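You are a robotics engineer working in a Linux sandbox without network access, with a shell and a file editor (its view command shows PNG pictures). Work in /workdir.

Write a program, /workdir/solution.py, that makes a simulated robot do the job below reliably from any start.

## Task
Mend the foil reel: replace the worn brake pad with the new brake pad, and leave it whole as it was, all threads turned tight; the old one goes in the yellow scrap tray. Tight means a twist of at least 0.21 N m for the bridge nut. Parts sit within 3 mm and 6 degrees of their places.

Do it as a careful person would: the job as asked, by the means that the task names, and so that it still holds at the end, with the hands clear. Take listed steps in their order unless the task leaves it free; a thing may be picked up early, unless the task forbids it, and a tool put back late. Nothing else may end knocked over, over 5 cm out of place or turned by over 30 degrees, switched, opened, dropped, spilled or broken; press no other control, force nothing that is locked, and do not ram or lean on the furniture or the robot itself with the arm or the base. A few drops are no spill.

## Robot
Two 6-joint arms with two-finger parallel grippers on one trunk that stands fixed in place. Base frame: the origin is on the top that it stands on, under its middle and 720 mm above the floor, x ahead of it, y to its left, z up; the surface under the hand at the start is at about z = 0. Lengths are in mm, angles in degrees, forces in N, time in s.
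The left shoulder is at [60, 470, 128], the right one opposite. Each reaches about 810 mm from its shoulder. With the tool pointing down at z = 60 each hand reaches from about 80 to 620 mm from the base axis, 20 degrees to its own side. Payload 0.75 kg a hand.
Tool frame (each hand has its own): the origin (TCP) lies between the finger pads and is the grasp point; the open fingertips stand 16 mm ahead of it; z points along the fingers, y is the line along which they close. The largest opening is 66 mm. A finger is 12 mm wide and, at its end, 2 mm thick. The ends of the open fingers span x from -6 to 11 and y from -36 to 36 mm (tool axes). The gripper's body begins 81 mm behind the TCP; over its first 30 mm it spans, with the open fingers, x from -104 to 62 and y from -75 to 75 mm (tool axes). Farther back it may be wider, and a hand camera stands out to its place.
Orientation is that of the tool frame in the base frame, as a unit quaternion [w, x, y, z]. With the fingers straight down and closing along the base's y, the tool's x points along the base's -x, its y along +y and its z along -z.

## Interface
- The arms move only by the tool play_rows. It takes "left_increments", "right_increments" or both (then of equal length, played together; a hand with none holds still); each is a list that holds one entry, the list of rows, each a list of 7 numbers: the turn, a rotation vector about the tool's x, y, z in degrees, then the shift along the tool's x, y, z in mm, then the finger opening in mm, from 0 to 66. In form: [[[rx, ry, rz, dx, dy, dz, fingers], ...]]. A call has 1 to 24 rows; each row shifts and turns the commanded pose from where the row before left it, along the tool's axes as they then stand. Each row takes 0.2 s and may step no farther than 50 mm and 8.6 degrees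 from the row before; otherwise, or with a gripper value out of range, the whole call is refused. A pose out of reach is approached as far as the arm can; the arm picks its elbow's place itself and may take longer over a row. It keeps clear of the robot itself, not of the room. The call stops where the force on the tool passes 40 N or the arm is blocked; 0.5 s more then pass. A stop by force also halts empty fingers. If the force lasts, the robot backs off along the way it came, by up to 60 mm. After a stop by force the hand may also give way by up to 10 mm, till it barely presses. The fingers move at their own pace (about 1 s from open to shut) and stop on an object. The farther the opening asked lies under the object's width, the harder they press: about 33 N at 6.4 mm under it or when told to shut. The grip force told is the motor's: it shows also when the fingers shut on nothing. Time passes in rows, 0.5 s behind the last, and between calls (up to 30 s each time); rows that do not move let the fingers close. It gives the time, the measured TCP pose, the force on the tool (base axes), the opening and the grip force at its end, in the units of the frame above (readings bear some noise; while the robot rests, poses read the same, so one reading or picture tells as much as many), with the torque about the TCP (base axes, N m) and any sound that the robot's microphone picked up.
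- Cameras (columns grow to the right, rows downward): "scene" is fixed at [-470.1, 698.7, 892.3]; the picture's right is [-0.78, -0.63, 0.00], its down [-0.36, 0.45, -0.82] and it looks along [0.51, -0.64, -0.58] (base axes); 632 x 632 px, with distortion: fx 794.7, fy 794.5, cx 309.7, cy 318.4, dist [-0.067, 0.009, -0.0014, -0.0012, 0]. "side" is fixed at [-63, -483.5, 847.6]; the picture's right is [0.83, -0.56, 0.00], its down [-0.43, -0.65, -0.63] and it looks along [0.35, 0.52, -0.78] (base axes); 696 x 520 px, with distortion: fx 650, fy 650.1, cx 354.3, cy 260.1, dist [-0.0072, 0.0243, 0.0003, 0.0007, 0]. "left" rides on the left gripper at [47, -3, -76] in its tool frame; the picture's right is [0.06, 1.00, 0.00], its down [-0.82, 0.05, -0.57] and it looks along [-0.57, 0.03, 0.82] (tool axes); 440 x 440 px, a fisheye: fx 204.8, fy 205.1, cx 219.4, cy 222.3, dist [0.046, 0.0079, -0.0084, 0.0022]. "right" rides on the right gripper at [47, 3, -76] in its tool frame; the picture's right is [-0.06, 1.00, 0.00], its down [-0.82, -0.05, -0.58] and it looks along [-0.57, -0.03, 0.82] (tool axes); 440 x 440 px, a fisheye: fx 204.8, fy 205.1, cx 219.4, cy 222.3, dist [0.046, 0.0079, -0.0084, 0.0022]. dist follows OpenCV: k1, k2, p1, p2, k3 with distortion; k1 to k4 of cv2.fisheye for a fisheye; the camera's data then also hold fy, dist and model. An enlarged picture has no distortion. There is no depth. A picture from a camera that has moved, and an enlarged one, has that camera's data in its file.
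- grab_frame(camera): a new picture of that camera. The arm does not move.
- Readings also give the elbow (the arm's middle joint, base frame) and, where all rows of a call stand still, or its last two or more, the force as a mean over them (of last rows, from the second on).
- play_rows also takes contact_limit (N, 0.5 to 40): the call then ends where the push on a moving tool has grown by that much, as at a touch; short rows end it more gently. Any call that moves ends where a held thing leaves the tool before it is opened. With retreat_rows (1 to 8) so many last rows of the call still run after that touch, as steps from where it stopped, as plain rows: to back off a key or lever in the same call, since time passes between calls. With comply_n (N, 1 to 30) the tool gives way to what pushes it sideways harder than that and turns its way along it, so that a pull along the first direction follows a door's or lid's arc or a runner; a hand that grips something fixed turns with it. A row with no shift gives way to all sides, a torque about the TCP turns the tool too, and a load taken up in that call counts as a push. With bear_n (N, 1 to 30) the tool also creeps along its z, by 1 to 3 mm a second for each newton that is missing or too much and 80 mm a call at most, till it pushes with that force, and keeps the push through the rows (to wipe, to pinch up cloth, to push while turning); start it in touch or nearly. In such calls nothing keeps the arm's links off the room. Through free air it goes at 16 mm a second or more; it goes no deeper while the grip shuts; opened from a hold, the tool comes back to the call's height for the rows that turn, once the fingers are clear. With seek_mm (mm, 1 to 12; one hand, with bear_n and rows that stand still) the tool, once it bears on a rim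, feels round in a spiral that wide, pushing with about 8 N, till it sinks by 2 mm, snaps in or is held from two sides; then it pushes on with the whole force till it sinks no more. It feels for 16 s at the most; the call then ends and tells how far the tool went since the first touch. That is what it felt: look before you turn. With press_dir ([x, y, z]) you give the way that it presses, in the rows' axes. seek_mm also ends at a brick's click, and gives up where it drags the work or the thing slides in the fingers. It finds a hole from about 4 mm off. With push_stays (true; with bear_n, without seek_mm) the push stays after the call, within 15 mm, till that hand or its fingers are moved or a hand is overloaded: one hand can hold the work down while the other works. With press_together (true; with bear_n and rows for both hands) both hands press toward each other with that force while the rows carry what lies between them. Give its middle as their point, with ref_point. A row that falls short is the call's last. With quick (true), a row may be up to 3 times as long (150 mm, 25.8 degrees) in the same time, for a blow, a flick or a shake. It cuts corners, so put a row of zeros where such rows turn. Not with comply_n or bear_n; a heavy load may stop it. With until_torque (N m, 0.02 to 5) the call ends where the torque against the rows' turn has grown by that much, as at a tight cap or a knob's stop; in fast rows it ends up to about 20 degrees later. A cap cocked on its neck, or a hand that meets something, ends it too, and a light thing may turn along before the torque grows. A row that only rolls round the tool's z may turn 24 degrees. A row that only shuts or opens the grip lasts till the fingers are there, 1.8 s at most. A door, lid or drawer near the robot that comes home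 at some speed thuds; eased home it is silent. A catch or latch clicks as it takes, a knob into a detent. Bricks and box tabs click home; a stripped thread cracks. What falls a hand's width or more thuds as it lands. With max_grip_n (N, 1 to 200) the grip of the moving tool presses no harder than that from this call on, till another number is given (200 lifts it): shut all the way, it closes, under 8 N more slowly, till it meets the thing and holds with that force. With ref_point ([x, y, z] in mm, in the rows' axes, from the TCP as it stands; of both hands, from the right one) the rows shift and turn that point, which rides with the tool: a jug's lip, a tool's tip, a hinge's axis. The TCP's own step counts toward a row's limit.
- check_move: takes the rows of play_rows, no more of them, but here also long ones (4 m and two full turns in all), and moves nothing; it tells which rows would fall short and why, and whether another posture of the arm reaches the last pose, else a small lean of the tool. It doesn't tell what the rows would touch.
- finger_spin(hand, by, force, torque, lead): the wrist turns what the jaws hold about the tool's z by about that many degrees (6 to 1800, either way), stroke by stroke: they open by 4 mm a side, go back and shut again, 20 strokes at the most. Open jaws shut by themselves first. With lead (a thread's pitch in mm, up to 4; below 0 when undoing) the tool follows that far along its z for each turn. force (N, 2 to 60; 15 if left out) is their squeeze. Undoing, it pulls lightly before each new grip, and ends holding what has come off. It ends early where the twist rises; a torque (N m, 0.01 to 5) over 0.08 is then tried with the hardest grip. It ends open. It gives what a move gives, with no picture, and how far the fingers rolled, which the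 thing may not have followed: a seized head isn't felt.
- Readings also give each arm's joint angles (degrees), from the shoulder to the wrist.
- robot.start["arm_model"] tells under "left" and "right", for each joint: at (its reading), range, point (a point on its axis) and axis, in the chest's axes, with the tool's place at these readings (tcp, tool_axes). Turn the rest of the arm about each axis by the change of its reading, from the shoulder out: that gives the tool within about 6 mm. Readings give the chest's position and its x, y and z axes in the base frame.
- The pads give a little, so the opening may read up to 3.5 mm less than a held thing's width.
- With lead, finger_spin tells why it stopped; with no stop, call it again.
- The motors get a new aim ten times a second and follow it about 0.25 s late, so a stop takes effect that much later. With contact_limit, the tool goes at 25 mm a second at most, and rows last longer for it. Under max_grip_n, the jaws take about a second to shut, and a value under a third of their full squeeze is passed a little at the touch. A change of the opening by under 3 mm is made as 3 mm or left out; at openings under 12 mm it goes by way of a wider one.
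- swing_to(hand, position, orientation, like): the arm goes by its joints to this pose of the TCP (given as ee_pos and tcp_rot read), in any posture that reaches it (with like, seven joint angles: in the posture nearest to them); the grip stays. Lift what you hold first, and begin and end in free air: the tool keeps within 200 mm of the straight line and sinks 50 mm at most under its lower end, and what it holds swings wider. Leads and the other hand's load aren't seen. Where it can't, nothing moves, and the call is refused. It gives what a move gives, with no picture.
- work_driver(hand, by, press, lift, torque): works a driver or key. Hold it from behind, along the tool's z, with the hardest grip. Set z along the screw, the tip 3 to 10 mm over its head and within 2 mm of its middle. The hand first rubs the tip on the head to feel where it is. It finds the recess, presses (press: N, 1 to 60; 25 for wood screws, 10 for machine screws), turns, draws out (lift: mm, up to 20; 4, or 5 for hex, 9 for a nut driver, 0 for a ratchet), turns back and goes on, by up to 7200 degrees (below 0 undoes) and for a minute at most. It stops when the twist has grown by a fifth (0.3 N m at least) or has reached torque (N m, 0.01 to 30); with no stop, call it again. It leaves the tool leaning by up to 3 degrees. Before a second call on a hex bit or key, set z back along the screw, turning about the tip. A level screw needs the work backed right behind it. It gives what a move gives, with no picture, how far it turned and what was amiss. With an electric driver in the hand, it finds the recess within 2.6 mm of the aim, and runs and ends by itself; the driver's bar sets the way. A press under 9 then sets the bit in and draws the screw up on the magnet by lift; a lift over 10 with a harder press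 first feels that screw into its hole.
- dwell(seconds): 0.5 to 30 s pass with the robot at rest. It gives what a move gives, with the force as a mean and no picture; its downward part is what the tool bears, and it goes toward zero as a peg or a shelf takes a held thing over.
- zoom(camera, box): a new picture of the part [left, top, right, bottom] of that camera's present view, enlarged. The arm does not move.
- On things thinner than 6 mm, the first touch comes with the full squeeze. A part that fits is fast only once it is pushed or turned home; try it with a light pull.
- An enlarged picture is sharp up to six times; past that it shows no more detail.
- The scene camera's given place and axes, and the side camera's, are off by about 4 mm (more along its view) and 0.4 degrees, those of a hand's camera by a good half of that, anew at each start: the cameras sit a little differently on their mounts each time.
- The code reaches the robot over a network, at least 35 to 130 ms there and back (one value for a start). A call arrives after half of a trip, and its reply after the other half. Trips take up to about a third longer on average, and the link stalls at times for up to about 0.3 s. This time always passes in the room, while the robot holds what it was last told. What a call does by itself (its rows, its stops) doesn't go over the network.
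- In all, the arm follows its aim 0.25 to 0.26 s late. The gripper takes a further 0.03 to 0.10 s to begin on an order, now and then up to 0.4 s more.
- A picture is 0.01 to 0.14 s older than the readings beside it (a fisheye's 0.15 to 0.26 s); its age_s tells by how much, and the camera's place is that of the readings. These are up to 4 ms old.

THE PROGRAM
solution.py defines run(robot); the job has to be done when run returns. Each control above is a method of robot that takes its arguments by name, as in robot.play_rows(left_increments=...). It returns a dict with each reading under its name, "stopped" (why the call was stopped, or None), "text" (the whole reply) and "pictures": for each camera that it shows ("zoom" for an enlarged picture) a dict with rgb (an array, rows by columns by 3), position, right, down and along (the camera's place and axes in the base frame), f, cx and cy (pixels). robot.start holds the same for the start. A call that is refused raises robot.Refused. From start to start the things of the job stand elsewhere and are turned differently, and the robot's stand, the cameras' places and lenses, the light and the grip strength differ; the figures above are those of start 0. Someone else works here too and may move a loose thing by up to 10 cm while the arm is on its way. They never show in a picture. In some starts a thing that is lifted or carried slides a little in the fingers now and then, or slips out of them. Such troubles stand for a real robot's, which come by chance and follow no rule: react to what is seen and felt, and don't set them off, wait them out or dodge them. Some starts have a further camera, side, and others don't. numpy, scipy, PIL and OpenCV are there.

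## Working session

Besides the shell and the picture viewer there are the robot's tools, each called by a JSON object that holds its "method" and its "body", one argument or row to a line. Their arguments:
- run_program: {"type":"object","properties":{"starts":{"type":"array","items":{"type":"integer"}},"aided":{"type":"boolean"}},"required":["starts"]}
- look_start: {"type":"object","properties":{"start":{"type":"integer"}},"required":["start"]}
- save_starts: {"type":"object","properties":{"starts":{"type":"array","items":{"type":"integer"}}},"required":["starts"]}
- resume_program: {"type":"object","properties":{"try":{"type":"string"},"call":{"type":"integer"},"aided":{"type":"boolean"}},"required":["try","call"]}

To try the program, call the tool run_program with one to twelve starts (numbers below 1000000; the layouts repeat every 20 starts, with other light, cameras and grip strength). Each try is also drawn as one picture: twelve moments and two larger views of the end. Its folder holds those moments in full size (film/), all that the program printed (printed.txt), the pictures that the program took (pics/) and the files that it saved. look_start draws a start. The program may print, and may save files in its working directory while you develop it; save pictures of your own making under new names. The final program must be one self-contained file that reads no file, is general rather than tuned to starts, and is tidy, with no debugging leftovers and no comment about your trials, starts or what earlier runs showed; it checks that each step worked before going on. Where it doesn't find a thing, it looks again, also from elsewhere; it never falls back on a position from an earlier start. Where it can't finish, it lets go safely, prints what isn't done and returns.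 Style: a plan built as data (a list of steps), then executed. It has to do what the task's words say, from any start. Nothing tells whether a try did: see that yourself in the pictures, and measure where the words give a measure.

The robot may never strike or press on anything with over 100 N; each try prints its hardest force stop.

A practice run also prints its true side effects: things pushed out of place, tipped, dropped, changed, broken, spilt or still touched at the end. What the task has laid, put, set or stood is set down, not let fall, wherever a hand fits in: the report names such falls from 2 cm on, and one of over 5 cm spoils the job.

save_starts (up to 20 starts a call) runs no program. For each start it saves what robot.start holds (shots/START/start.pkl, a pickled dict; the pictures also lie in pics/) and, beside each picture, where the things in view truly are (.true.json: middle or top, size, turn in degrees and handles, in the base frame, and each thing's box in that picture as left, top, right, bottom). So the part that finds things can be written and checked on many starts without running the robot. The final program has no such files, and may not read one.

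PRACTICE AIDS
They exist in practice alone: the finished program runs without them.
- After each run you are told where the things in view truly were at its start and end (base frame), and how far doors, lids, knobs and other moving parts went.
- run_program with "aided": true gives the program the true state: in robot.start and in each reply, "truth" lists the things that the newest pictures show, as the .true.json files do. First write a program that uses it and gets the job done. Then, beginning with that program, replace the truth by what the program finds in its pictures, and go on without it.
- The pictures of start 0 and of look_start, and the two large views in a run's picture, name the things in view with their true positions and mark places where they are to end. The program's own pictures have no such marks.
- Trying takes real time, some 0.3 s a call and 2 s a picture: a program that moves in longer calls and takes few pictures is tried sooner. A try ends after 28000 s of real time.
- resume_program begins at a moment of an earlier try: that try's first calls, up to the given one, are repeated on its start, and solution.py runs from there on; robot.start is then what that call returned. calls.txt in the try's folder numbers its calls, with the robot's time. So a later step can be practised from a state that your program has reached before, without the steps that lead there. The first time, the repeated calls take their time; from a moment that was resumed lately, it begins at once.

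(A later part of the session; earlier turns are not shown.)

{"method": "run_program", "body": {
  "starts": [1]
}}

```text
start 1: the program ran to its end; ended at 35 s after 44 calls; force stops 0; side effects: none; picture: runs/004_start1/film.png
truly, at the start (base frame, mm): new brake pad middle [183.0, 218.0, 5.0], turned -61.0 degrees; reel hub middle [180.0, 50.0, 54.0], turned -90.0 degrees; narrow foil roll middle [180.0, 50.0, 57.0], turned -90.0 degrees; reel flange middle [180.0, 50.0, 89.0], turned -90.0 degrees; bridge bar middle [180.0, 50.0, 117.0], turned -90.0 degrees; bridge nut middle [180.0, 130.0, 129.0], turned -90.0 degrees; bridge nut middle [180.0, -30.0, 129.0], turned -90.0 degrees; worn brake pad middle [180.0, 50.0, 23.0], turned -90.0 degrees; yellow scrap tray top [148.0, -190.0, 4.0], turned -98.0 degrees; leaflet middle [367.0, 10.0, 133.0], turned -96.0 degrees; yellow scrap tray middle [148.0, -190.0, 14.0], turned -98.0 degrees
truly, at the end (base frame, mm): new brake pad middle [183.0, 218.0, 5.0], turned -61.0 degrees; reel hub middle [180.0, 50.0, 54.0], turned -90.0 degrees; narrow foil roll middle [180.0, 50.0, 57.0], turned -90.0 degrees; reel flange middle [180.0, 50.0, 89.0], turned -90.0 degrees; bridge bar middle [180.0, 50.0, 117.0], turned -90.0 degrees; bridge nut middle [180.0, 130.0, 129.0], turned -90.0 degrees; bridge nut middle [180.0, -30.0, 129.0], turned -90.0 degrees; worn brake pad middle [180.0, 50.0, 23.0], turned -90.0 degrees; yellow scrap tray top [148.0, -190.0, 4.0], turned -98.0 degrees; leaflet middle [367.0, 10.0, 133.0], turned -96.0 degrees
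1.52
[0 0 0 0 0 1] 27.7 [215.4, 278.4, 189.8] [-0.003, 0.0, 1.0, 0.003] [1.1, 0.5, 3.1] [0.09, 0.05, -0.1] [51.0, -20.4, 0.0, 118.2, 0.0, 82.8, 50.9] None [] 0.67
[0 0 0 0 0 1] 28.5 [215.5, 278.1, 188.7] [-0.003, 0.001, 1.0, 0.003] [0.2, 0.2, 2.1] [0.12, 0.05, -0.03] [51.0, -20.3, 0.0, 118.3, 0.0, 82.6, 50.9] None [] 0.68
[ 0  0  0  0  0 -1] 29.2 [215.4, 278.1, 188.6] [-0.003, 0.001, 1.0, 0.003] [0.9, 0.3, 1.6] [-0.07, -0.07, -0.03] [51.0, -20.3, 0.0, 118.3, 0.0, 82.6, 50.9] None [] 0.71
[ 0  0  0  0  0 -1] 30.0 [215.1, 278.6, 188.6] [-0.004, 0.001, 1.0, 0.005] [1.2, 0.5, 0.2] [-0.04, -0.04, -0.05] [51.0, -20.3, 0.0, 118.3, 0.0, 82.7, 50.9] None [] 0.72
[ 0  0  0  0  0 -1] 30.7 [214.7, 279.2, 188.6] [-0.004, 0.001, 1.0, 0.006] [-0.2, 1.6, 0.2] [-0.09, -0.03, -0.07] [51.0, -20.3, 0.0, 118.3, 0.0, 82.9, 50.9] None [] 0.56
[ 0  0  0  0  0 -1] 31.5 [214.3, 279.7, 188.6] [-0.005, 0.001, 1.0, 0.007] [0.9, 1.8, -1.3] [-0.05, -0.08, -0.08] [51.0, -20.3, 0.0, 118.3, 0.0, 83.1, 50.9] None [] 0.72
[ 0  0  0  0  0 -1] 32.2 [213.9, 279.8, 188.8] [-0.006, 0.001, 1.0, 0.009] [-1.4, 2.1, -3.4] [-0.08, -0.07, -0.07] [51.0, -20.3, 0.0, 118.3, 0.0, 83.2, 50.9] None [] 1.68
[ 0  0  0  0  0 -1] 33.0 [213.9, 280.1, 189.4] [-0.006, 0.001, 1.0, 0.009] [-2.1, 3.9, -3.2] [-0.04, -0.06, -0.05] [51.0, -20.3, 0.0, 118.2, 0.0, 83.4, 50.9] None [] 0.79
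taken dict_keys(['stopped', 'text', 'taken', 'pictures']) 1.0406265258789062
1.46 times; it has an f, cx and cy of its own {'position': array([167.9, 276. , 265.2]), 'right': array([-0.0595,  0.998 ,  0.0194]), 'down': array([0.8236, 0.0381, 0.566 ]), 'along': array([ 0.5641,  0.0497, -0.8242]), 'f': 298.9, 'cx': 218.4, 'cy': 335.0, 'age_s': 0.236, 'rgb': (440, 440, 3)} 1.8902075290679932
time_s: 34.7
left_ee_pos: [214.0, 279.9, 189.7]
left_tcp_rot: [-0.006, 0.001, 1.0, 0.009]
left_force: [-1.9, 3.0, -2.6]
left_mean force: [-1.64, 3.01, -3.03]
left_ft_torque: [-0.03, -0.09, -0.05]
left_opening: 65.9
left_gripper_force: 0.0
left_joint angles: [51.0, -20.3, 0.0, 118.1, 0.0, 83.4, 50.9]
left_elbow: [30.0, 508.1, 430.2]
right_ee_pos: [300.3, -470.5, 324.2]
right_tcp_rot: [-0.009, -0.001, 1.0, 0.0]
right_force: [-0.8, -0.4, -0.4]
right_mean force: [-0.34, 0.22, -0.33]
right_ft_torque: [0.0, -0.06, -0.03]
right_opening: 65.9
right_gripper_force: 0.0
right_joint angles: [-0.1, -19.0, 0.0, 90.9, 0.0, 109.1, -0.3]
right_elbow: [18.9, -470.2, 431.1]
chest position: [-0.1, -0.1, 128.0]
chest axes: [[1.0, 0.0, 0.0], [0.0, 1.0, 0.0], [0.0, 0.0, 1.0]]
```

```bash
cd /workdir; cat runs/004_start1/printed.txt; ls runs/004_start1/pics | wc -l
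```

```text
/workdir/runs/004_start1 ['.link', 'solution.py', 'printed.txt', 'pics'] True 2
time_s: 1.0
left_ee_pos: [315.1, 276.6, 290.0]
left_tcp_rot: [-0.008, 0.001, 1.0, 0.006]
left_force: [-0.8, 1.5, -2.1]
left_mean force: [-1.09, 0.99, -1.53]
left_ft_torque: [-0.07, -0.05, -0.01]
left_opening: 65.9
left_gripper_force: 0.0
left_joint angles: [37.2, -5.7, 0.0, 84.7, 0.0, 102.2, 37.1]
left_elbow: [83.9, 451.9, 432.0]
right_ee_pos: [300.1, -470.5, 323.9]
right_tcp_rot: [-0.009, -0.001, 1.0, 0.0]
right_force: [-2.0, 0.4, -1.7]
right_mean force: [-1.24, 0.27, -1.93]
right_ft_torque: [-0.07, -0.09, -0.07]
right_opening: 65.9
right_gripper_force: 0.1
right_joint angles: [-0.1, -19.0, 0.0, 91.0, 0.0, 109.0, -0.3]
right_elbow: [18.0, -470.0, 430.9]
left joints allow a turn about the tool's z of: [210.0, -130.0]
chest position: [-0.1, -0.1, 128.0]
chest axes: [[1.0, 0.0, 0.0], [0.0, 1.0, 0.0], [0.0, 0.0, 1.0]]
dict_keys(['stopped', 'text', 'time_s', 'left_ee_pos', 'left_tcp_rot', 'left_force', 'left_mean force', 'left_ft_torque', 'left_opening', 'left_gripper_force', 'left_joint angles', 'left_elbow', 'right_ee_pos', 'right_tcp_rot', 'right_force', 'right_mean force', 'right_ft_torque', 'right_opening', 'right_gripper_force', 'right_joint angles', 'right_elbow', "left joints allow a turn about the tool's z of", 'chest position', 'chest axes', 'pictures']) dict_keys([]) 1.1685593128204346
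[  0   0   0 100   0   0] 2.5 [218.5, 275.8, 292.2] [-0.004, 0.001, 1.0, 0.007] [3.5, -2.4, 3.5] [-0.02, -0.09, -0.09] [50.9, -18.7, 0.0, 97.0, -0.1, 102.6, 50.7] None [] 2.0
[0 0 0 0 0 0] 3.5 [218.2, 276.0, 292.0] [-0.005, 0.001, 1.0, 0.007] [4.2, -3.8, 2.7] [-0.02, -0.09, -0.1] [50.9, -18.8, 0.0, 97.1, -0.1, 102.6, 50.8] None [] 0.7
[  0   0   0   0   0 100] 5.0 [215.3, 278.3, 193.5] [-0.004, 0.0, 1.0, 0.007] [3.6, -1.6, 2.1] [0.05, 0.01, -0.1] [51.0, -20.2, 0.0, 117.3, -0.1, 83.8, 50.9] None [] 1.44
[0 0 0 0 0 0] 6.0 [215.3, 278.5, 192.6] [-0.004, 0.0, 1.0, 0.006] [2.9, -1.3, 1.6] [0.04, 0.04, -0.11] [51.0, -20.2, 0.0, 117.5, -0.1, 83.7, 50.9] None [] 1.84
[0 0 0 1 0 0] 6.7 [215.3, 278.5, 192.5] [-0.004, 0.0, 1.0, 0.007] [2.7, -0.9, 2.8] [0.11, 0.03, -0.13] [51.0, -20.2, 0.0, 117.5, -0.1, 83.7, 50.9] None [] 0.75
[0 0 0 1 0 0] 7.5 [213.8, 278.0, 191.8] [-0.005, 0.0, 1.0, 0.007] [3.0, -2.4, 2.9] [0.11, 0.06, -0.11] [51.3, -20.2, 0.0, 117.6, -0.1, 83.7, 51.3] None [] 0.9
[0 0 0 1 0 0] 8.2 [213.4, 277.9, 191.6] [-0.005, 0.0, 1.0, 0.008] [4.5, -2.1, 2.0] [0.02, -0.03, -0.06] [51.4, -20.2, 0.0, 117.7, -0.1, 83.7, 51.4] None [] 0.88
[0 0 0 1 0 0] 9.0 [212.8, 277.8, 191.3] [-0.005, 0.0, 1.0, 0.008] [4.4, -3.7, 0.9] [0.04, 0.02, -0.13] [51.5, -20.3, 0.0, 117.8, -0.1, 83.7, 51.5] None [] 0.77
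[0 0 0 1 0 0] 9.7 [211.8, 278.4, 191.0] [-0.005, 0.0, 1.0, 0.008] [3.9, -2.5, 2.2] [0.08, 0.02, -0.1] [51.7, -20.4, 0.0, 117.9, -0.1, 83.6, 51.7] None [] 0.73
[0 0 0 1 0 0] 10.5 [210.4, 277.6, 190.7] [-0.005, 0.0, 1.0, 0.008] [4.0, -2.5, 1.4] [0.07, 0.03, -0.11] [52.0, -20.5, 0.0, 118.0, -0.1, 83.6, 52.0] None [] 0.94
[ 0  0  0 -1  0  0] 11.2 [210.2, 277.9, 190.7] [-0.005, 0.0, 1.0, 0.008] [4.1, -3.6, 2.5] [0.09, 0.03, -0.03] [52.0, -20.6, 0.0, 118.1, 0.0, 83.6, 52.0] None [] 1.54
[ 0  0  0 -1  0  0] 12.0 [210.2, 277.8, 190.6] [-0.005, 0.0, 1.0, 0.008] [1.7, -1.6, 1.2] [0.09, 0.03, -0.05] [52.0, -20.6, 0.0, 118.1, 0.0, 83.6, 52.0] None [] 0.78
[ 0  0  0 -1  0  0] 12.7 [210.2, 277.8, 190.6] [-0.005, 0.0, 1.0, 0.008] [-1.0, 0.7, -1.5] [-0.03, -0.07, 0.05] [52.0, -20.6, 0.0, 118.1, 0.0, 83.6, 51.9] None [] 0.74
[ 0  0  0 -1  0  0] 13.5 [210.3, 277.8, 190.6] [-0.005, 0.0, 1.0, 0.008] [-3.1, 1.7, -1.1] [0.02, -0.02, 0.07] [52.0, -20.6, 0.0, 118.1, 0.0, 83.6, 51.9] None [] 0.69
[ 0  0  0 -1  0  0] 14.2 [210.5, 277.9, 190.7] [-0.005, 0.001, 1.0, 0.008] [-1.6, -0.5, -2.0] [0.0, -0.07, 0.07] [52.0, -20.6, 0.0, 118.1, 0.0, 83.6, 51.8] None [] 0.66
[ 0  0  0 -1  0  0] 15.0 [211.2, 278.4, 191.3] [-0.005, 0.001, 1.0, 0.008] [-3.1, 2.8, -2.2] [0.01, -0.06, 0.09] [51.8, -20.6, 0.0, 118.1, 0.0, 83.6, 51.6] None [] 0.51
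[0 0 0 0 1 0] 15.7 [211.6, 278.6, 191.3] [-0.005, 0.001, 1.0, 0.008] [-4.1, 2.6, -1.5] [-0.02, -0.01, 0.14] [51.7, -20.5, 0.0, 118.0, 0.0, 83.6, 51.5] None [] 0.55
[0 0 0 0 1 0] 16.5 [212.7, 279.3, 191.0] [-0.005, 0.001, 1.0, 0.008] [-1.9, 0.0, -1.1] [-0.03, -0.09, 0.09] [51.4, -20.5, 0.0, 118.0, 0.0, 83.6, 51.2] None [] 1.45
[0 0 0 0 1 0] 17.2 [212.8, 279.3, 191.0] [-0.005, 0.001, 1.0, 0.008] [-0.9, -0.8, -0.9] [-0.08, -0.05, 0.08] [51.4, -20.5, 0.0, 118.0, 0.0, 83.6, 51.2] None [] 0.65
[0 0 0 0 1 0] 18.0 [213.2, 279.8, 191.1] [-0.005, 0.001, 1.0, 0.008] [-0.3, -3.6, 0.7] [-0.05, -0.06, 0.09] [51.2, -20.5, 0.0, 118.0, 0.0, 83.6, 51.0] None [] 0.59
[0 0 0 0 1 0] 18.7 [213.6, 280.5, 191.2] [-0.005, 0.002, 1.0, 0.008] [1.1, -4.9, 1.5] [0.02, -0.02, 0.12] [51.0, -20.6, 0.0, 118.0, 0.0, 83.6, 50.8] None [] 0.53
[0 0 0 0 1 0] 19.5 [213.7, 281.3, 191.5] [-0.005, 0.001, 1.0, 0.007] [2.0, -4.9, 1.6] [-0.09, -0.08, 0.11] [50.9, -20.8, 0.0, 118.1, 0.0, 83.7, 50.7] None [] 0.89
[ 0  0  0  0 -1  0] 20.2 [213.7, 281.4, 191.4] [-0.005, 0.001, 1.0, 0.007] [0.8, -3.3, 1.5] [0.02, 0.01, 0.1] [50.9, -20.8, 0.0, 118.1, 0.0, 83.7, 50.7] None [] 0.79
[ 0  0  0  0 -1  0] 21.0 [213.7, 281.4, 191.4] [-0.005, 0.001, 1.0, 0.007] [1.5, -1.6, 0.7] [0.08, 0.02, -0.01] [50.9, -20.8, 0.0, 118.1, 0.0, 83.7, 50.7] None [] 0.6
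[ 0  0  0  0 -1  0] 21.7 [213.6, 281.4, 191.4] [-0.005, 0.001, 1.0, 0.007] [0.4, 0.8, 0.4] [0.07, 0.05, -0.05] [50.9, -20.8, 0.0, 118.1, 0.0, 83.7, 50.7] None [] 1.46
[ 0  0  0  0 -1  0] 22.5 [213.7, 281.4, 191.4] [-0.005, 0.001, 1.0, 0.007] [0.0, 1.2, 0.6] [0.05, 0.03, -0.04] [50.9, -20.8, 0.0, 118.1, 0.0, 83.7, 50.7] None [] 0.9
[ 0  0  0  0 -1  0] 23.2 [213.8, 281.2, 191.2] [-0.005, 0.001, 1.0, 0.007] [-1.3, 3.7, -1.3] [0.09, 0.02, -0.06] [50.9, -20.7, 0.0, 118.1, 0.0, 83.6, 50.7] None [] 0.95
[ 0  0  0  0 -1  0] 24.0 [213.6, 280.9, 190.8] [-0.005, 0.0, 1.0, 0.008] [-1.4, 3.9, -1.3] [0.1, 0.03, -0.08] [50.9, -20.6, 0.0, 118.1, 0.0, 83.6, 50.9] None [] 0.59
[0 0 0 0 0 1] 24.7 [213.7, 280.5, 190.5] [-0.005, 0.0, 1.0, 0.007] [-1.1, 3.7, -0.9] [0.1, 0.05, -0.12] [51.0, -20.6, 0.0, 118.1, 0.0, 83.5, 50.9] None [] 0.89
[0 0 0 0 0 1] 25.5 [214.5, 279.7, 190.3] [-0.004, 0.0, 1.0, 0.006] [0.8, 1.7, 0.2] [0.09, 0.06, -0.05] [51.0, -20.5, 0.0, 118.1, 0.0, 83.3, 50.9] None [] 0.56
[0 0 0 0 0 1] 26.2 [215.1, 278.9, 190.1] [-0.004, 0.0, 1.0, 0.005] [0.6, 1.9, 1.9] [0.07, 0.06, -0.07] [51.0, -20.4, 0.0, 118.1, 0.0, 83.0, 50.9] None [] 0.62
[0 0 0 0 0 1] 27.0 [215.4, 278.4, 189.9] [-0.003, 0.0, 1.0, 0.003] [1.1, 0.3, 2.7] [0.07, 0.04, -0.11] [51.0, -20.4, 0.0, 118.1, 0.0, 82.8, 50.9] None [] 1.52
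[0 0 0 0 0 1] 27.7 [215.4, 278.4, 189.8] [-0.003, 0.0, 1.0, 0.003] [1.1, 0.5, 3.1] [0.09, 0.05, -0.1] [51.0, -20.4, 0.0, 118.2, 0.0, 82.8, 50.9] None [] 0.67
[0 0 0 0 0 1] 28.5 [215.5, 278.1, 188.7] [-0.003, 0.001, 1.0, 0.003] [0.2, 0.2, 2.1] [0.12, 0.05, -0.03] [51.0, -20.3, 0.0, 118.3, 0.0, 82.6, 50.9] None [] 0.68
[ 0  0  0  0  0 -1] 29.2 [215.4, 278.1, 188.6] [-0.003, 0.001, 1.0, 0.003] [0.9, 0.3, 1.6] [-0.07, -0.07, -0.03] [51.0, -20.3, 0.0, 118.3, 0.0, 82.6, 50.9] None [] 0.71
[ 0  0  0  0  0 -1] 30.0 [215.1, 278.6, 188.6] [-0.004, 0.001, 1.0, 0.005] [1.2, 0.5, 0.2] [-0.04, -0.04, -0.05] [51.0, -20.3, 0.0, 118.3, 0.0, 82.7, 50.9] None [] 0.72
[ 0  0  0  0  0 -1] 30.7 [214.7, 279.2, 188.6] [-0.004, 0.001, 1.0, 0.006] [-0.2, 1.6, 0.2] [-0.09, -0.03, -0.07] [51.0, -20.3, 0.0, 118.3, 0.0, 82.9, 50.9] None [] 0.56
[ 0  0  0  0  0 -1] 31.5 [214.3, 279.7, 188.6] [-0.005, 0.001, 1.0, 0.007] [0.9, 1.8, -1.3] [-0.05, -0.08, -0.08] [51.0, -20.3, 0.0, 118.3, 0.0, 83.1, 50.9] None [] 0.72
[ 0  0  0  0  0 -1] 32.2 [213.9, 279.8, 188.8] [-0.006, 0.001, 1.0, 0.009] [-1.4, 2.1, -3.4] [-0.08, -0.07, -0.07] [51.0, -20.3, 0.0, 118.3, 0.0, 83.2, 50.9] None [] 1.68
[ 0  0  0  0  0 -1] 33.0 [213.9, 280.1, 189.4] [-0.006, 0.001, 1.0, 0.009] [-2.1, 3.9, -3.2] [-0.04, -0.06, -0.05] [51.0, -20.3, 0.0, 118.2, 0.0, 83.4, 50.9] None [] 0.79
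taken dict_keys(['stopped', 'text', 'taken', 'pictures']) 1.0406265258789062
1.46 times; it has an f, cx and cy of its own {'position': array([167.9, 276. , 265.2]), 'right': array([-0.0595,  0.998 ,  0.0194]), 'down': array([0.8236, 0.0381, 0.566 ]), 'along': array([ 0.5641,  0.0497, -0.8242]), 'f': 298.9, 'cx': 218.4, 'cy': 335.0, 'age_s': 0.236, 'rgb': (440, 440, 3)} 1.8902075290679932
time_s: 34.7
left_ee_pos: [214.0, 279.9, 189.7]
left_tcp_rot: [-0.006, 0.001, 1.0, 0.009]
left_force: [-1.9, 3.0, -2.6]
left_mean force: [-1.64, 3.01, -3.03]
left_ft_torque: [-0.03, -0.09, -0.05]
left_opening: 65.9
left_gripper_force: 0.0
left_joint angles: [51.0, -20.3, 0.0, 118.1, 0.0, 83.4, 50.9]
left_elbow: [30.0, 508.1, 430.2]
right_ee_pos: [300.3, -470.5, 324.2]
right_tcp_rot: [-0.009, -0.001, 1.0, 0.0]
right_force: [-0.8, -0.4, -0.4]
right_mean force: [-0.34, 0.22, -0.33]
right_ft_torque: [0.0, -0.06, -0.03]
right_opening: 65.9
right_gripper_force: 0.0
right_joint angles: [-0.1, -19.0, 0.0, 90.9, 0.0, 109.1, -0.3]
right_elbow: [18.9, -470.2, 431.1]
chest position: [-0.1, -0.1, 128.0]
chest axes: [[1.0, 0.0, 0.0], [0.0, 1.0, 0.0], [0.0, 0.0, 1.0]]
12
```

```bash
mkdir -p /workdir/dev; cd /workdir; cat > dev/k0.py <<'E'
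import numpy as np, pickle, time
from scipy.spatial.transform import Rotation as Rot
def pose(p,q):
    T=np.eye(4); T[:3,3]=p; T[:3,:3]=Rot.from_quat([q[1],q[2],q[3],q[0]]).as_matrix(); return T
DOWN=np.diag([-1.,1,-1])
def down(p,yaw=0,pitch=0,roll=0):
    T=np.eye(4); T[:3,3]=p; T[:3,:3]=Rot.from_euler('z',yaw,degrees=True).as_matrix()@DOWN@Rot.from_euler('yx',[pitch,roll],degrees=True).as_matrix(); return T
class Chain:
    def __init__(s,m):
        idx=[i for i,a in enumerate(m['axis']) if np.linalg.norm(a)>.5]; s.idx=idx
        s.q0=np.array(m['at'])[idx]; s.ax=np.array(m['axis'])[idx]; s.ax/=np.linalg.norm(s.ax,axis=1)[:,None]
        s.pt=np.array(m['point'])[idx]+[0,0,128]
        s.T0=np.eye(4); s.T0[:3,3]=np.array(m['tcp'])+[0,0,128]; s.T0[:3,:3]=Rot.from_matrix(np.array(m['tool_axes']).T).as_matrix()
    def fk(s,q,jac=False):
        T=np.eye(4); A=[];P=[]
        for a,p,d in zip(s.ax,s.pt,np.radians(q-s.q0)):
            A.append(T[:3,:3]@a);P.append(T[:3,:3]@p+T[:3,3])
            M=np.eye(4); M[:3,:3]=Rot.from_rotvec(a*d).as_matrix(); M[:3,3]=p-M[:3,:3]@p; T=T@M
        T=T@s.T0
        if not jac: return T
        A=np.array(A);P=np.array(P)
        return T,np.vstack([np.cross(A,T[:3,3]-P).T*np.pi/180,A.T]),A,P
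    def ik(s,T,q):
        q=np.array(q,float)
        for i in range(30):
            F,J,_,_=s.fk(q,True)
            e=np.r_[T[:3,3]-F[:3,3],Rot.from_matrix(T[:3,:3]@F[:3,:3].T).as_rotvec(degrees=True)]
            if np.abs(e).max()<1e-4: break
            d=np.linalg.solve(J.T@J+1e-4*np.eye(6),J.T@e); q+=d*min(1,20/np.abs(d).max())
        return q
class Arm:
    def __init__(s,robot,h,log):
        s.r=robot;s.h=h;s.last=robot.start;s.cmd=s.read();s.grip=66;s.log=log
    def read(s): return pose(s.last[s.h+'_ee_pos'],s.last[s.h+'_tcp_rot'])
    def rows(s,Ts,step=30,astep=6):
        rows=[];C=s.cmd
        for T in Ts:
            d=T[:3,3]-C[:3,3]; w=Rot.from_matrix(C[:3,:3].T@T[:3,:3]).as_rotvec(degrees=True)
            n=int(max(1,np.ceil(np.linalg.norm(d)/step),np.ceil(np.linalg.norm(w)/astep)))
            R=C[:3,:3]
            for i in range(n):
                rows.append([*(w/n),*(R.T@d/n),s.grip]); R=R@Rot.from_rotvec(w/n,degrees=True).as_matrix()
            C=T
        s.cmd=C
        return [[float(x) for x in r] for r in rows]
    def go(s,*Ts,step=30,astep=6,still=0,**k):
        rows=s.rows(Ts,step,astep)+[[0,0,0,0,0,0,s.grip]]*still
        for i in range(0,len(rows),24):
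            s.last=s.r.play_rows(**{s.h+'_increments':[rows[i:i+24]]},**k)
            if s.last['stopped']: print('STOP',s.last['stopped']); break
        s.log.append(dict(h=s.h,cmd=s.cmd.copy(),r={k:v for k,v in s.last.items() if k!='pictures'}))
        return s.last
    def snap(s,cam=None):
        p=s.r.grab_frame(camera=cam or s.h)['pictures'][cam or s.h]
        s.log[-1].setdefault('pics',{})[cam or s.h]=p
        return p
    def zoom(s,box,cam=None):
        p=s.r.zoom(camera=cam or s.h,box=[int(b) for b in box])['pictures']['zoom']
        s.log[-1].setdefault('zooms',[]).append(p)
        return p
E
cat > solution.py <<'E'
import sys; sys.path.insert(0,'/workdir/dev')
from k0 import *
def run(robot):
    t0=time.time(); log=[]
    c=[t for t in robot.start['truth'] if t['name']=='bridge bar'][0]['centre']
    rng=np.random.default_rng(c[0].__int__())
    A={h:Arm(robot,h,log) for h in ('left','right')}
    for h,sg in (('right',-1),('left',1)):
        a=A[h]; T=a.cmd.copy(); T[2,3]=320
        a.go(T,down([200,sg*330,300]))
    for h,sg in (('left',1),('right',-1)):
        a=A[h]
        for i in range(14):
            p=[c[0]+rng.uniform(-10,45),c[1]+sg*rng.uniform(20,120),rng.uniform(185,250)]
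            a.go(down(p,rng.uniform(-50,50) if i else 0,rng.uniform(-8,8),rng.uniform(-8,8)),still=1)
            a.snap()
            if i<3: a.zoom([70,20,370,320])
        a.go(down([200,sg*330,300]))
    pickle.dump(dict(log=log,start=robot.start),open('log.pkl','wb'))
    print('real',t0,time.time()-t0)
E
```

```text
(no output)
```

{"method": "run_program", "body": {
  "starts": [2,4,9,10],
  "aided": true
}}

```text
start 2: the program ran to its end; ended at 67 s after 66 calls; force stops 0; side effects: none; picture: runs/005_start2/film.png
truly, at the start (base frame, mm): new brake pad middle [170.0, 214.0, 5.0], turned 61.0 degrees; reel hub middle [130.0, 0.0, 54.0], turned -90.0 degrees; narrow foil roll middle [130.0, 0.0, 57.0], turned -90.0 degrees; reel flange middle [130.0, 0.0, 89.0], turned -90.0 degrees; brake spring middle [130.0, 0.0, 104.0], turned -90.0 degrees; bridge bar middle [130.0, 0.0, 117.0], turned -90.0 degrees; bridge nut middle [130.0, 80.0, 129.0], turned -90.0 degrees; bridge nut middle [130.0, -80.0, 129.0], turned -90.0 degrees; worn brake pad middle [130.0, 0.0, 23.0], turned -90.0 degrees; yellow scrap tray top [122.0, -198.0, 4.0], turned -162.0 degrees; leaflet middle [397.0, -55.0, 133.0], turned -90.0 degrees; yellow scrap tray middle [122.0, -198.0, 14.0], turned -162.0 degrees
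truly, at the end (base frame, mm): new brake pad middle [170.0, 214.0, 5.0], turned 61.0 degrees; reel hub middle [130.0, 0.0, 54.0], turned -90.0 degrees; narrow foil roll middle [130.0, 0.0, 57.0], turned -90.0 degrees; reel flange middle [130.0, 0.0, 89.0], turned -90.0 degrees; bridge bar middle [130.0, 0.0, 117.0], turned -90.0 degrees; bridge nut middle [130.0, 80.0, 129.0], turned -90.0 degrees; bridge nut middle [130.0, -80.0, 129.0], turned -90.0 degrees; worn brake pad middle [130.0, 0.0, 23.0], turned -90.0 degrees; yellow scrap tray top [122.0, -198.0, 4.0], turned -162.0 degrees; yellow scrap tray middle [122.0, -198.0, 14.0], turned -162.0 degrees
real 1798256713.672831 105.63994574546814

start 4: the program ran to its end; ended at 71 s after 66 calls; force stops 0; side effects: none; picture: runs/005_start4/film.png
truly, at the start (base frame, mm): new brake pad middle [164.0, 114.0, 5.0], turned 102.0 degrees; reel hub middle [280.0, 50.0, 54.0], turned -90.0 degrees; narrow foil roll middle [280.0, 50.0, 57.0], turned -90.0 degrees; reel flange middle [280.0, 50.0, 89.0], turned -90.0 degrees; brake spring middle [280.0, 50.0, 104.0], turned -90.0 degrees; bridge bar middle [280.0, 50.0, 117.0], turned -90.0 degrees; bridge nut middle [280.0, 130.0, 129.0], turned -90.0 degrees; bridge nut middle [280.0, -30.0, 129.0], turned -90.0 degrees; worn brake pad middle [280.0, 50.0, 23.0], turned -90.0 degrees; yellow scrap tray top [323.0, -156.0, 4.0], turned -74.0 degrees; yellow scrap tray middle [323.0, -156.0, 14.0], turned -74.0 degrees; leaflet middle [568.0, -89.0, 133.0], turned -87.0 degrees
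truly, at the end (base frame, mm): new brake pad middle [164.0, 114.0, 5.0], turned 102.0 degrees; reel hub middle [280.0, 50.0, 54.0], turned -90.0 degrees; narrow foil roll middle [280.0, 50.0, 57.0], turned -90.0 degrees; reel flange middle [280.0, 50.0, 89.0], turned -90.0 degrees; brake spring middle [280.0, 50.0, 104.0], turned -90.0 degrees; bridge bar middle [280.0, 50.0, 117.0], turned -90.0 degrees; bridge nut middle [280.0, 130.0, 129.0], turned -90.0 degrees; bridge nut middle [280.0, -30.0, 129.0], turned -90.0 degrees; worn brake pad middle [280.0, 50.0, 23.0], turned -90.0 degrees; yellow scrap tray top [323.0, -156.0, 4.0], turned -74.0 degrees; yellow scrap tray middle [323.0, -156.0, 14.0], turned -74.0 degrees
real 1798256715.6176753 110.94916915893555

start 9: the program ran to its end; ended at 77 s after 66 calls; force stops 0; side effects: none; picture: runs/005_start9/film.png
truly, at the start (base frame, mm): new brake pad middle [144.0, 216.0, 5.0], turned -30.0 degrees; reel hub middle [230.0, 0.0, 54.0], turned -90.0 degrees; narrow foil roll middle [230.0, 0.0, 57.0], turned -90.0 degrees; reel flange middle [230.0, 0.0, 89.0], turned -90.0 degrees; brake spring middle [230.0, 0.0, 104.0], turned -90.0 degrees; bridge bar middle [230.0, 0.0, 117.0], turned -90.0 degrees; bridge nut middle [230.0, 80.0, 129.0], turned -90.0 degrees; bridge nut middle [230.0, -80.0, 129.0], turned -90.0 degrees; worn brake pad middle [230.0, 0.0, 23.0], turned -90.0 degrees; yellow scrap tray top [96.0, -181.0, 4.0], turned -65.0 degrees; leaflet middle [449.0, 23.0, 133.0], turned -77.0 degrees; yellow scrap tray middle [96.0, -181.0, 14.0], turned -65.0 degrees
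truly, at the end (base frame, mm): new brake pad middle [144.0, 216.0, 5.0], turned -30.0 degrees; reel hub middle [230.0, 0.0, 54.0], turned -90.0 degrees; narrow foil roll middle [230.0, 0.0, 57.0], turned -90.0 degrees; reel flange middle [230.0, 0.0, 89.0], turned -90.0 degrees; brake spring middle [230.0, 0.0, 104.0], turned -90.0 degrees; bridge bar middle [230.0, 0.0, 117.0], turned -90.0 degrees; bridge nut middle [230.0, 80.0, 129.0], turned -90.0 degrees; bridge nut middle [230.0, -80.0, 129.0], turned -90.0 degrees; worn brake pad middle [230.0, 0.0, 23.0], turned -90.0 degrees; yellow scrap tray top [96.0, -181.0, 4.0], turned -65.0 degrees; yellow scrap tray middle [96.0, -181.0, 14.0], turned -65.0 degrees; leaflet middle [449.0, 23.0, 133.0], turned -77.0 degrees
real 1798256713.7564435 114.81542921066284

start 10: the program ran to its end; ended at 65 s after 66 calls; force stops 0; side effects: none; picture: runs/005_start10/film.png
truly, at the start (base frame, mm): new brake pad middle [371.0, 192.0, 5.0], turned 148.0 degrees; reel hub middle [180.0, -50.0, 54.0], turned -90.0 degrees; narrow foil roll middle [180.0, -50.0, 57.0], turned -90.0 degrees; reel flange middle [180.0, -50.0, 89.0], turned -90.0 degrees; brake spring middle [180.0, -50.0, 104.0], turned -90.0 degrees; bridge bar middle [180.0, -50.0, 117.0], turned -90.0 degrees; bridge nut middle [180.0, 30.0, 129.0], turned -90.0 degrees; bridge nut middle [180.0, -130.0, 129.0], turned -90.0 degrees; worn brake pad middle [180.0, -50.0, 23.0], turned -90.0 degrees; yellow scrap tray top [85.0, -253.0, 4.0], turned -80.0 degrees; leaflet middle [422.0, -143.0, 133.0], turned -83.0 degrees; yellow scrap tray middle [85.0, -253.0, 14.0], turned -80.0 degrees
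truly, at the end (base frame, mm): new brake pad middle [371.0, 192.0, 5.0], turned 148.0 degrees; reel hub middle [180.0, -50.0, 54.0], turned -90.0 degrees; narrow foil roll middle [180.0, -50.0, 57.0], turned -90.0 degrees; reel flange middle [180.0, -50.0, 89.0], turned -90.0 degrees; brake spring middle [180.0, -50.0, 104.0], turned -90.0 degrees; bridge bar middle [180.0, -50.0, 117.0], turned -90.0 degrees; bridge nut middle [180.0, 30.0, 129.0], turned -90.0 degrees; bridge nut middle [180.0, -130.0, 129.0], turned -90.0 degrees; worn brake pad middle [180.0, -50.0, 23.0], turned -90.0 degrees; yellow scrap tray top [85.0, -253.0, 4.0], turned -80.0 degrees; yellow scrap tray middle [85.0, -253.0, 14.0], turned -80.0 degrees; leaflet middle [422.0, -143.0, 133.0], turned -83.0 degrees
real 1798256715.487718 104.39047431945801
```

```bash
cd /workdir; tail -n 3 runs/*/printed.txt | grep -A3 -E "00[5-8]"
```

```text
==> runs/005_start10/printed.txt <==
real 1798256715.487718 104.39047431945801

==> runs/005_start2/printed.txt <==
real 1798256713.672831 105.63994574546814

==> runs/005_start4/printed.txt <==
real 1798256715.6176753 110.94916915893555

==> runs/005_start9/printed.txt <==
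real 1798256713.7564435 114.81542921066284
```

```bash
cd /workdir; python3 -c "
import cv2,numpy as np,pickle
I=[]
for s in (2,4,9,10):
    L=pickle.load(open(f'runs/005_start{s}/log.pkl','rb'))['log']
    L=[l for l in L if 'pics' in l]
    I.append(np.hstack([L[0]['pics']['left']['rgb'],L[0]['zooms'][0]['rgb'],L[14]['pics']['right']['rgb'],L[14]['zooms'][0]['rgb']]))
cv2.imwrite('pics/a.png',np.vstack(I)[:,:,::-1])"
```

```text
(no output)
```

View /workdir/pics/a.png

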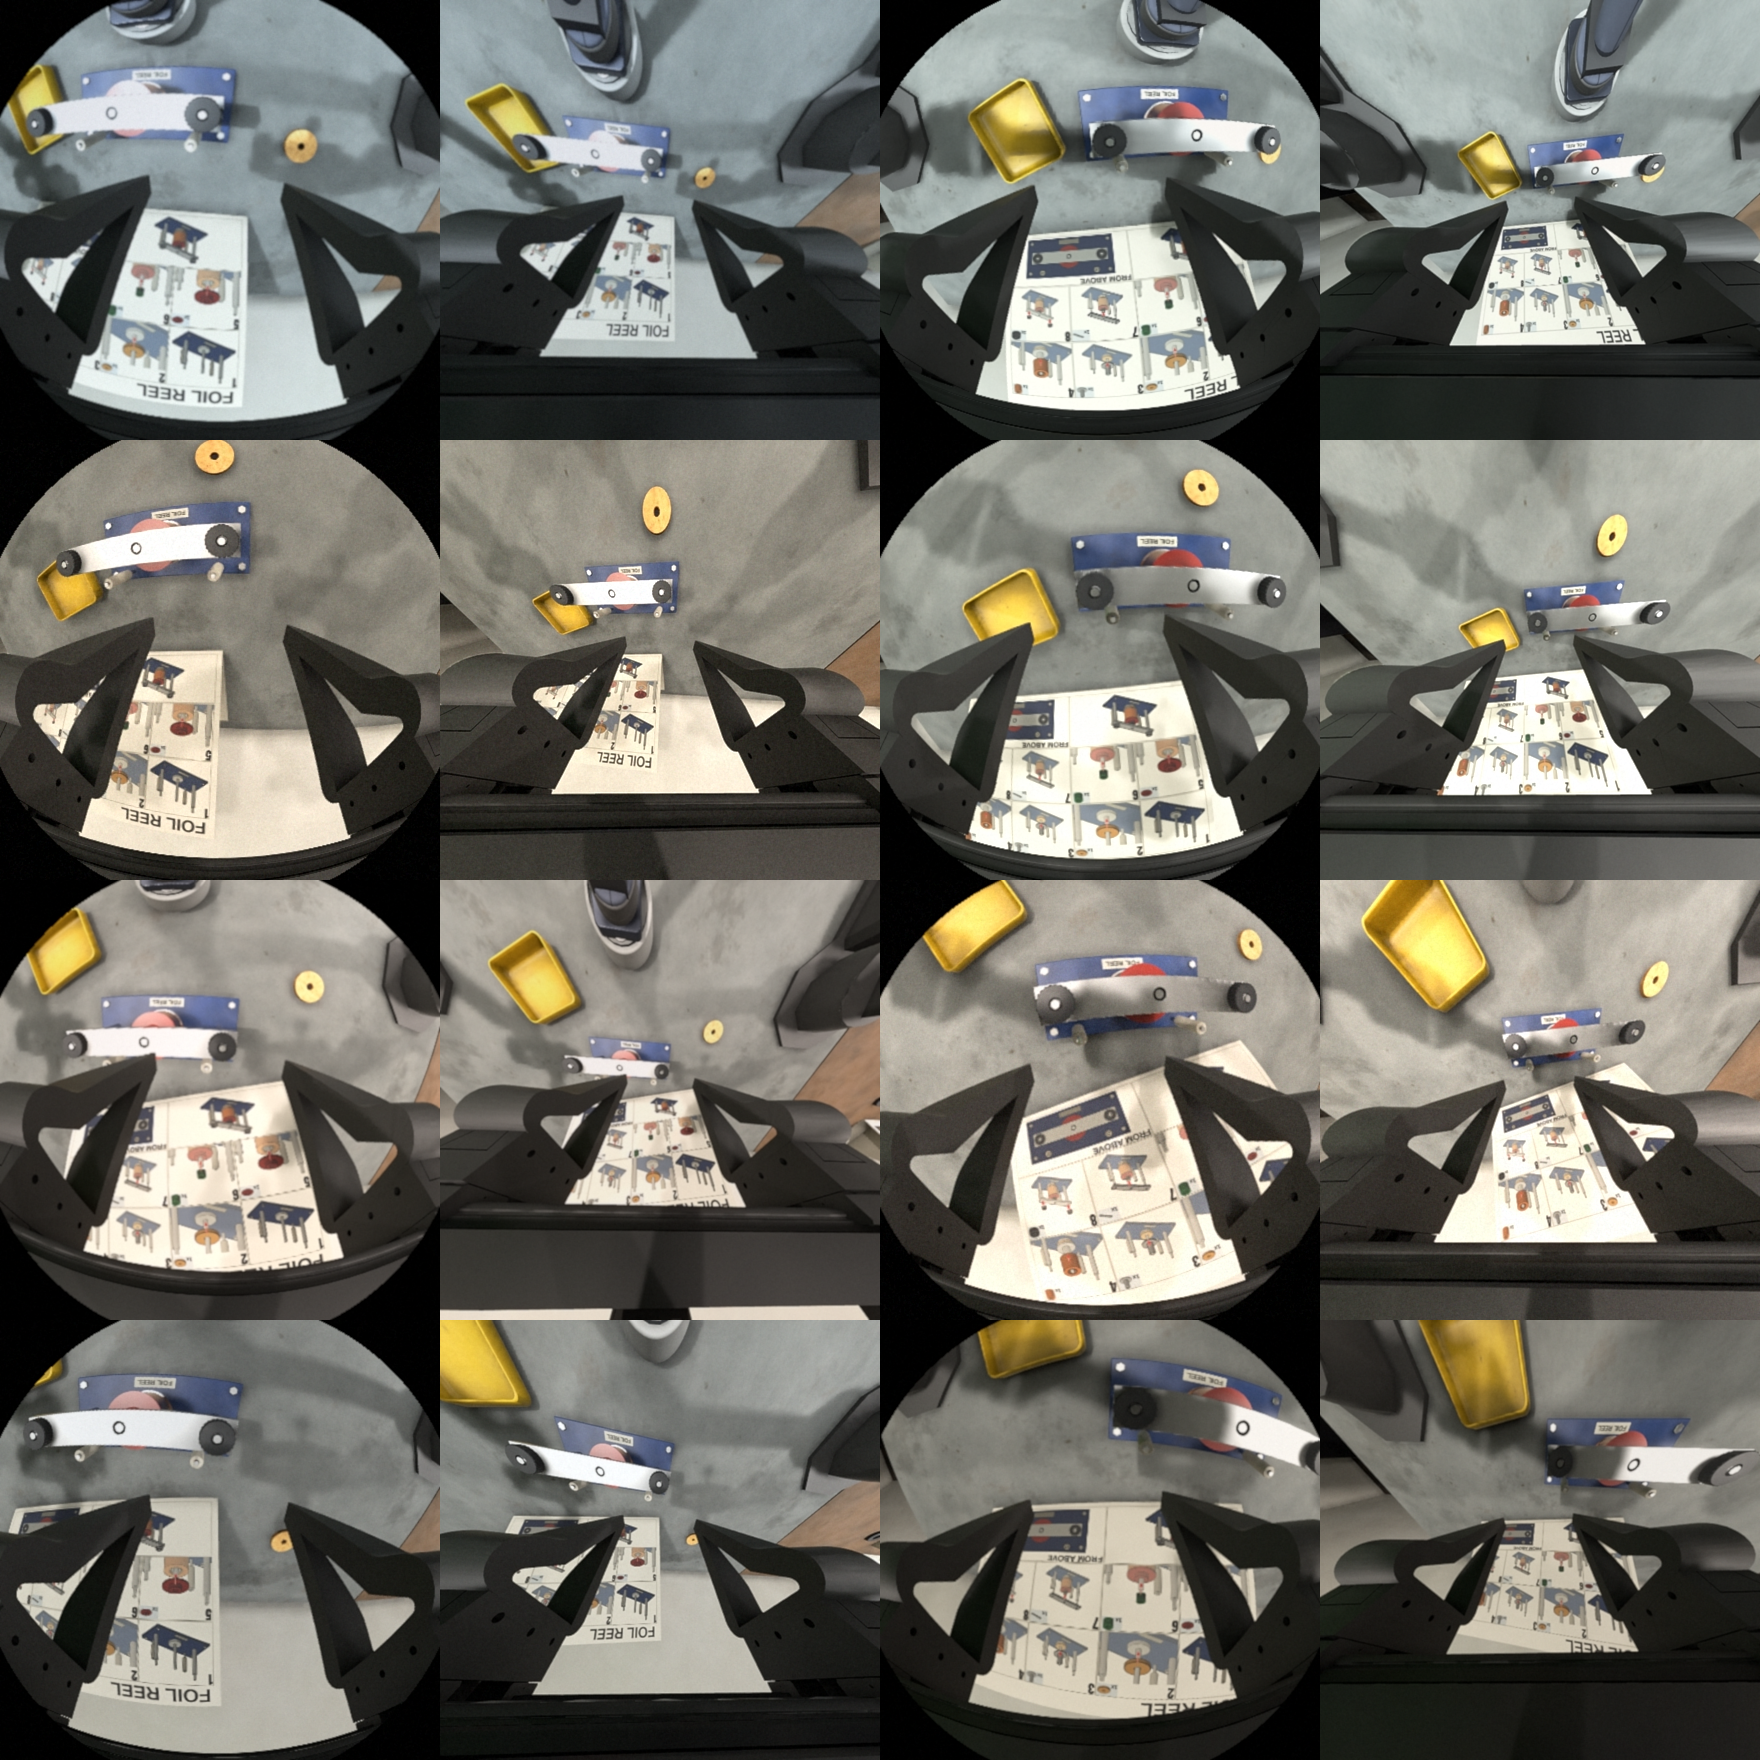

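View /workdir/runs/005_start9/film.png

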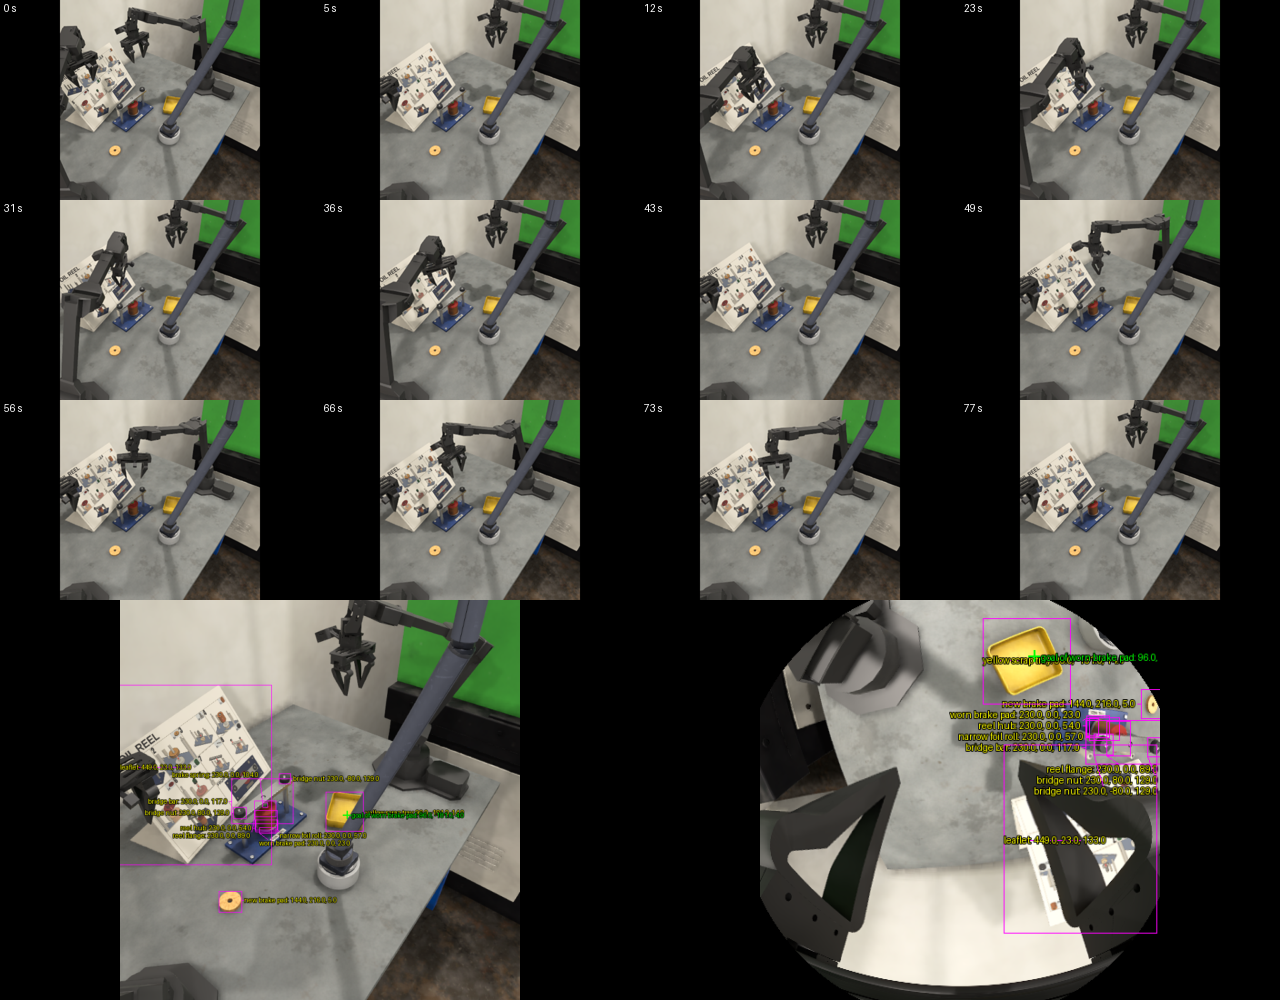

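```bash
cd /workdir; python3 -c "
import cv2,numpy as np
d='runs/002_start1/pics/'
a=cv2.resize(cv2.imread(d+'002_zoom.png'),None,fx=2,fy=2,interpolation=cv2.INTER_CUBIC)
cv2.imwrite('pics/a.png',a)
a=cv2.resize(cv2.imread(d+'005_zoom.png'),None,fx=2,fy=2,interpolation=cv2.INTER_CUBIC)
cv2.imwrite('pics/b.png',a)
"; cat runs/002_start1/pics/002_zoom.json
```

```text
{"position": [-257.7, -472.9, 931.2], "right": [0.8192, -0.5735, 0.0], "down": [-0.4346, -0.6208, -0.6524], "along": [0.3742, 0.5345, -0.7578], "f": 2486.2, "cx": 184.0, "cy": 192.5, "age_s": 0.025}
```

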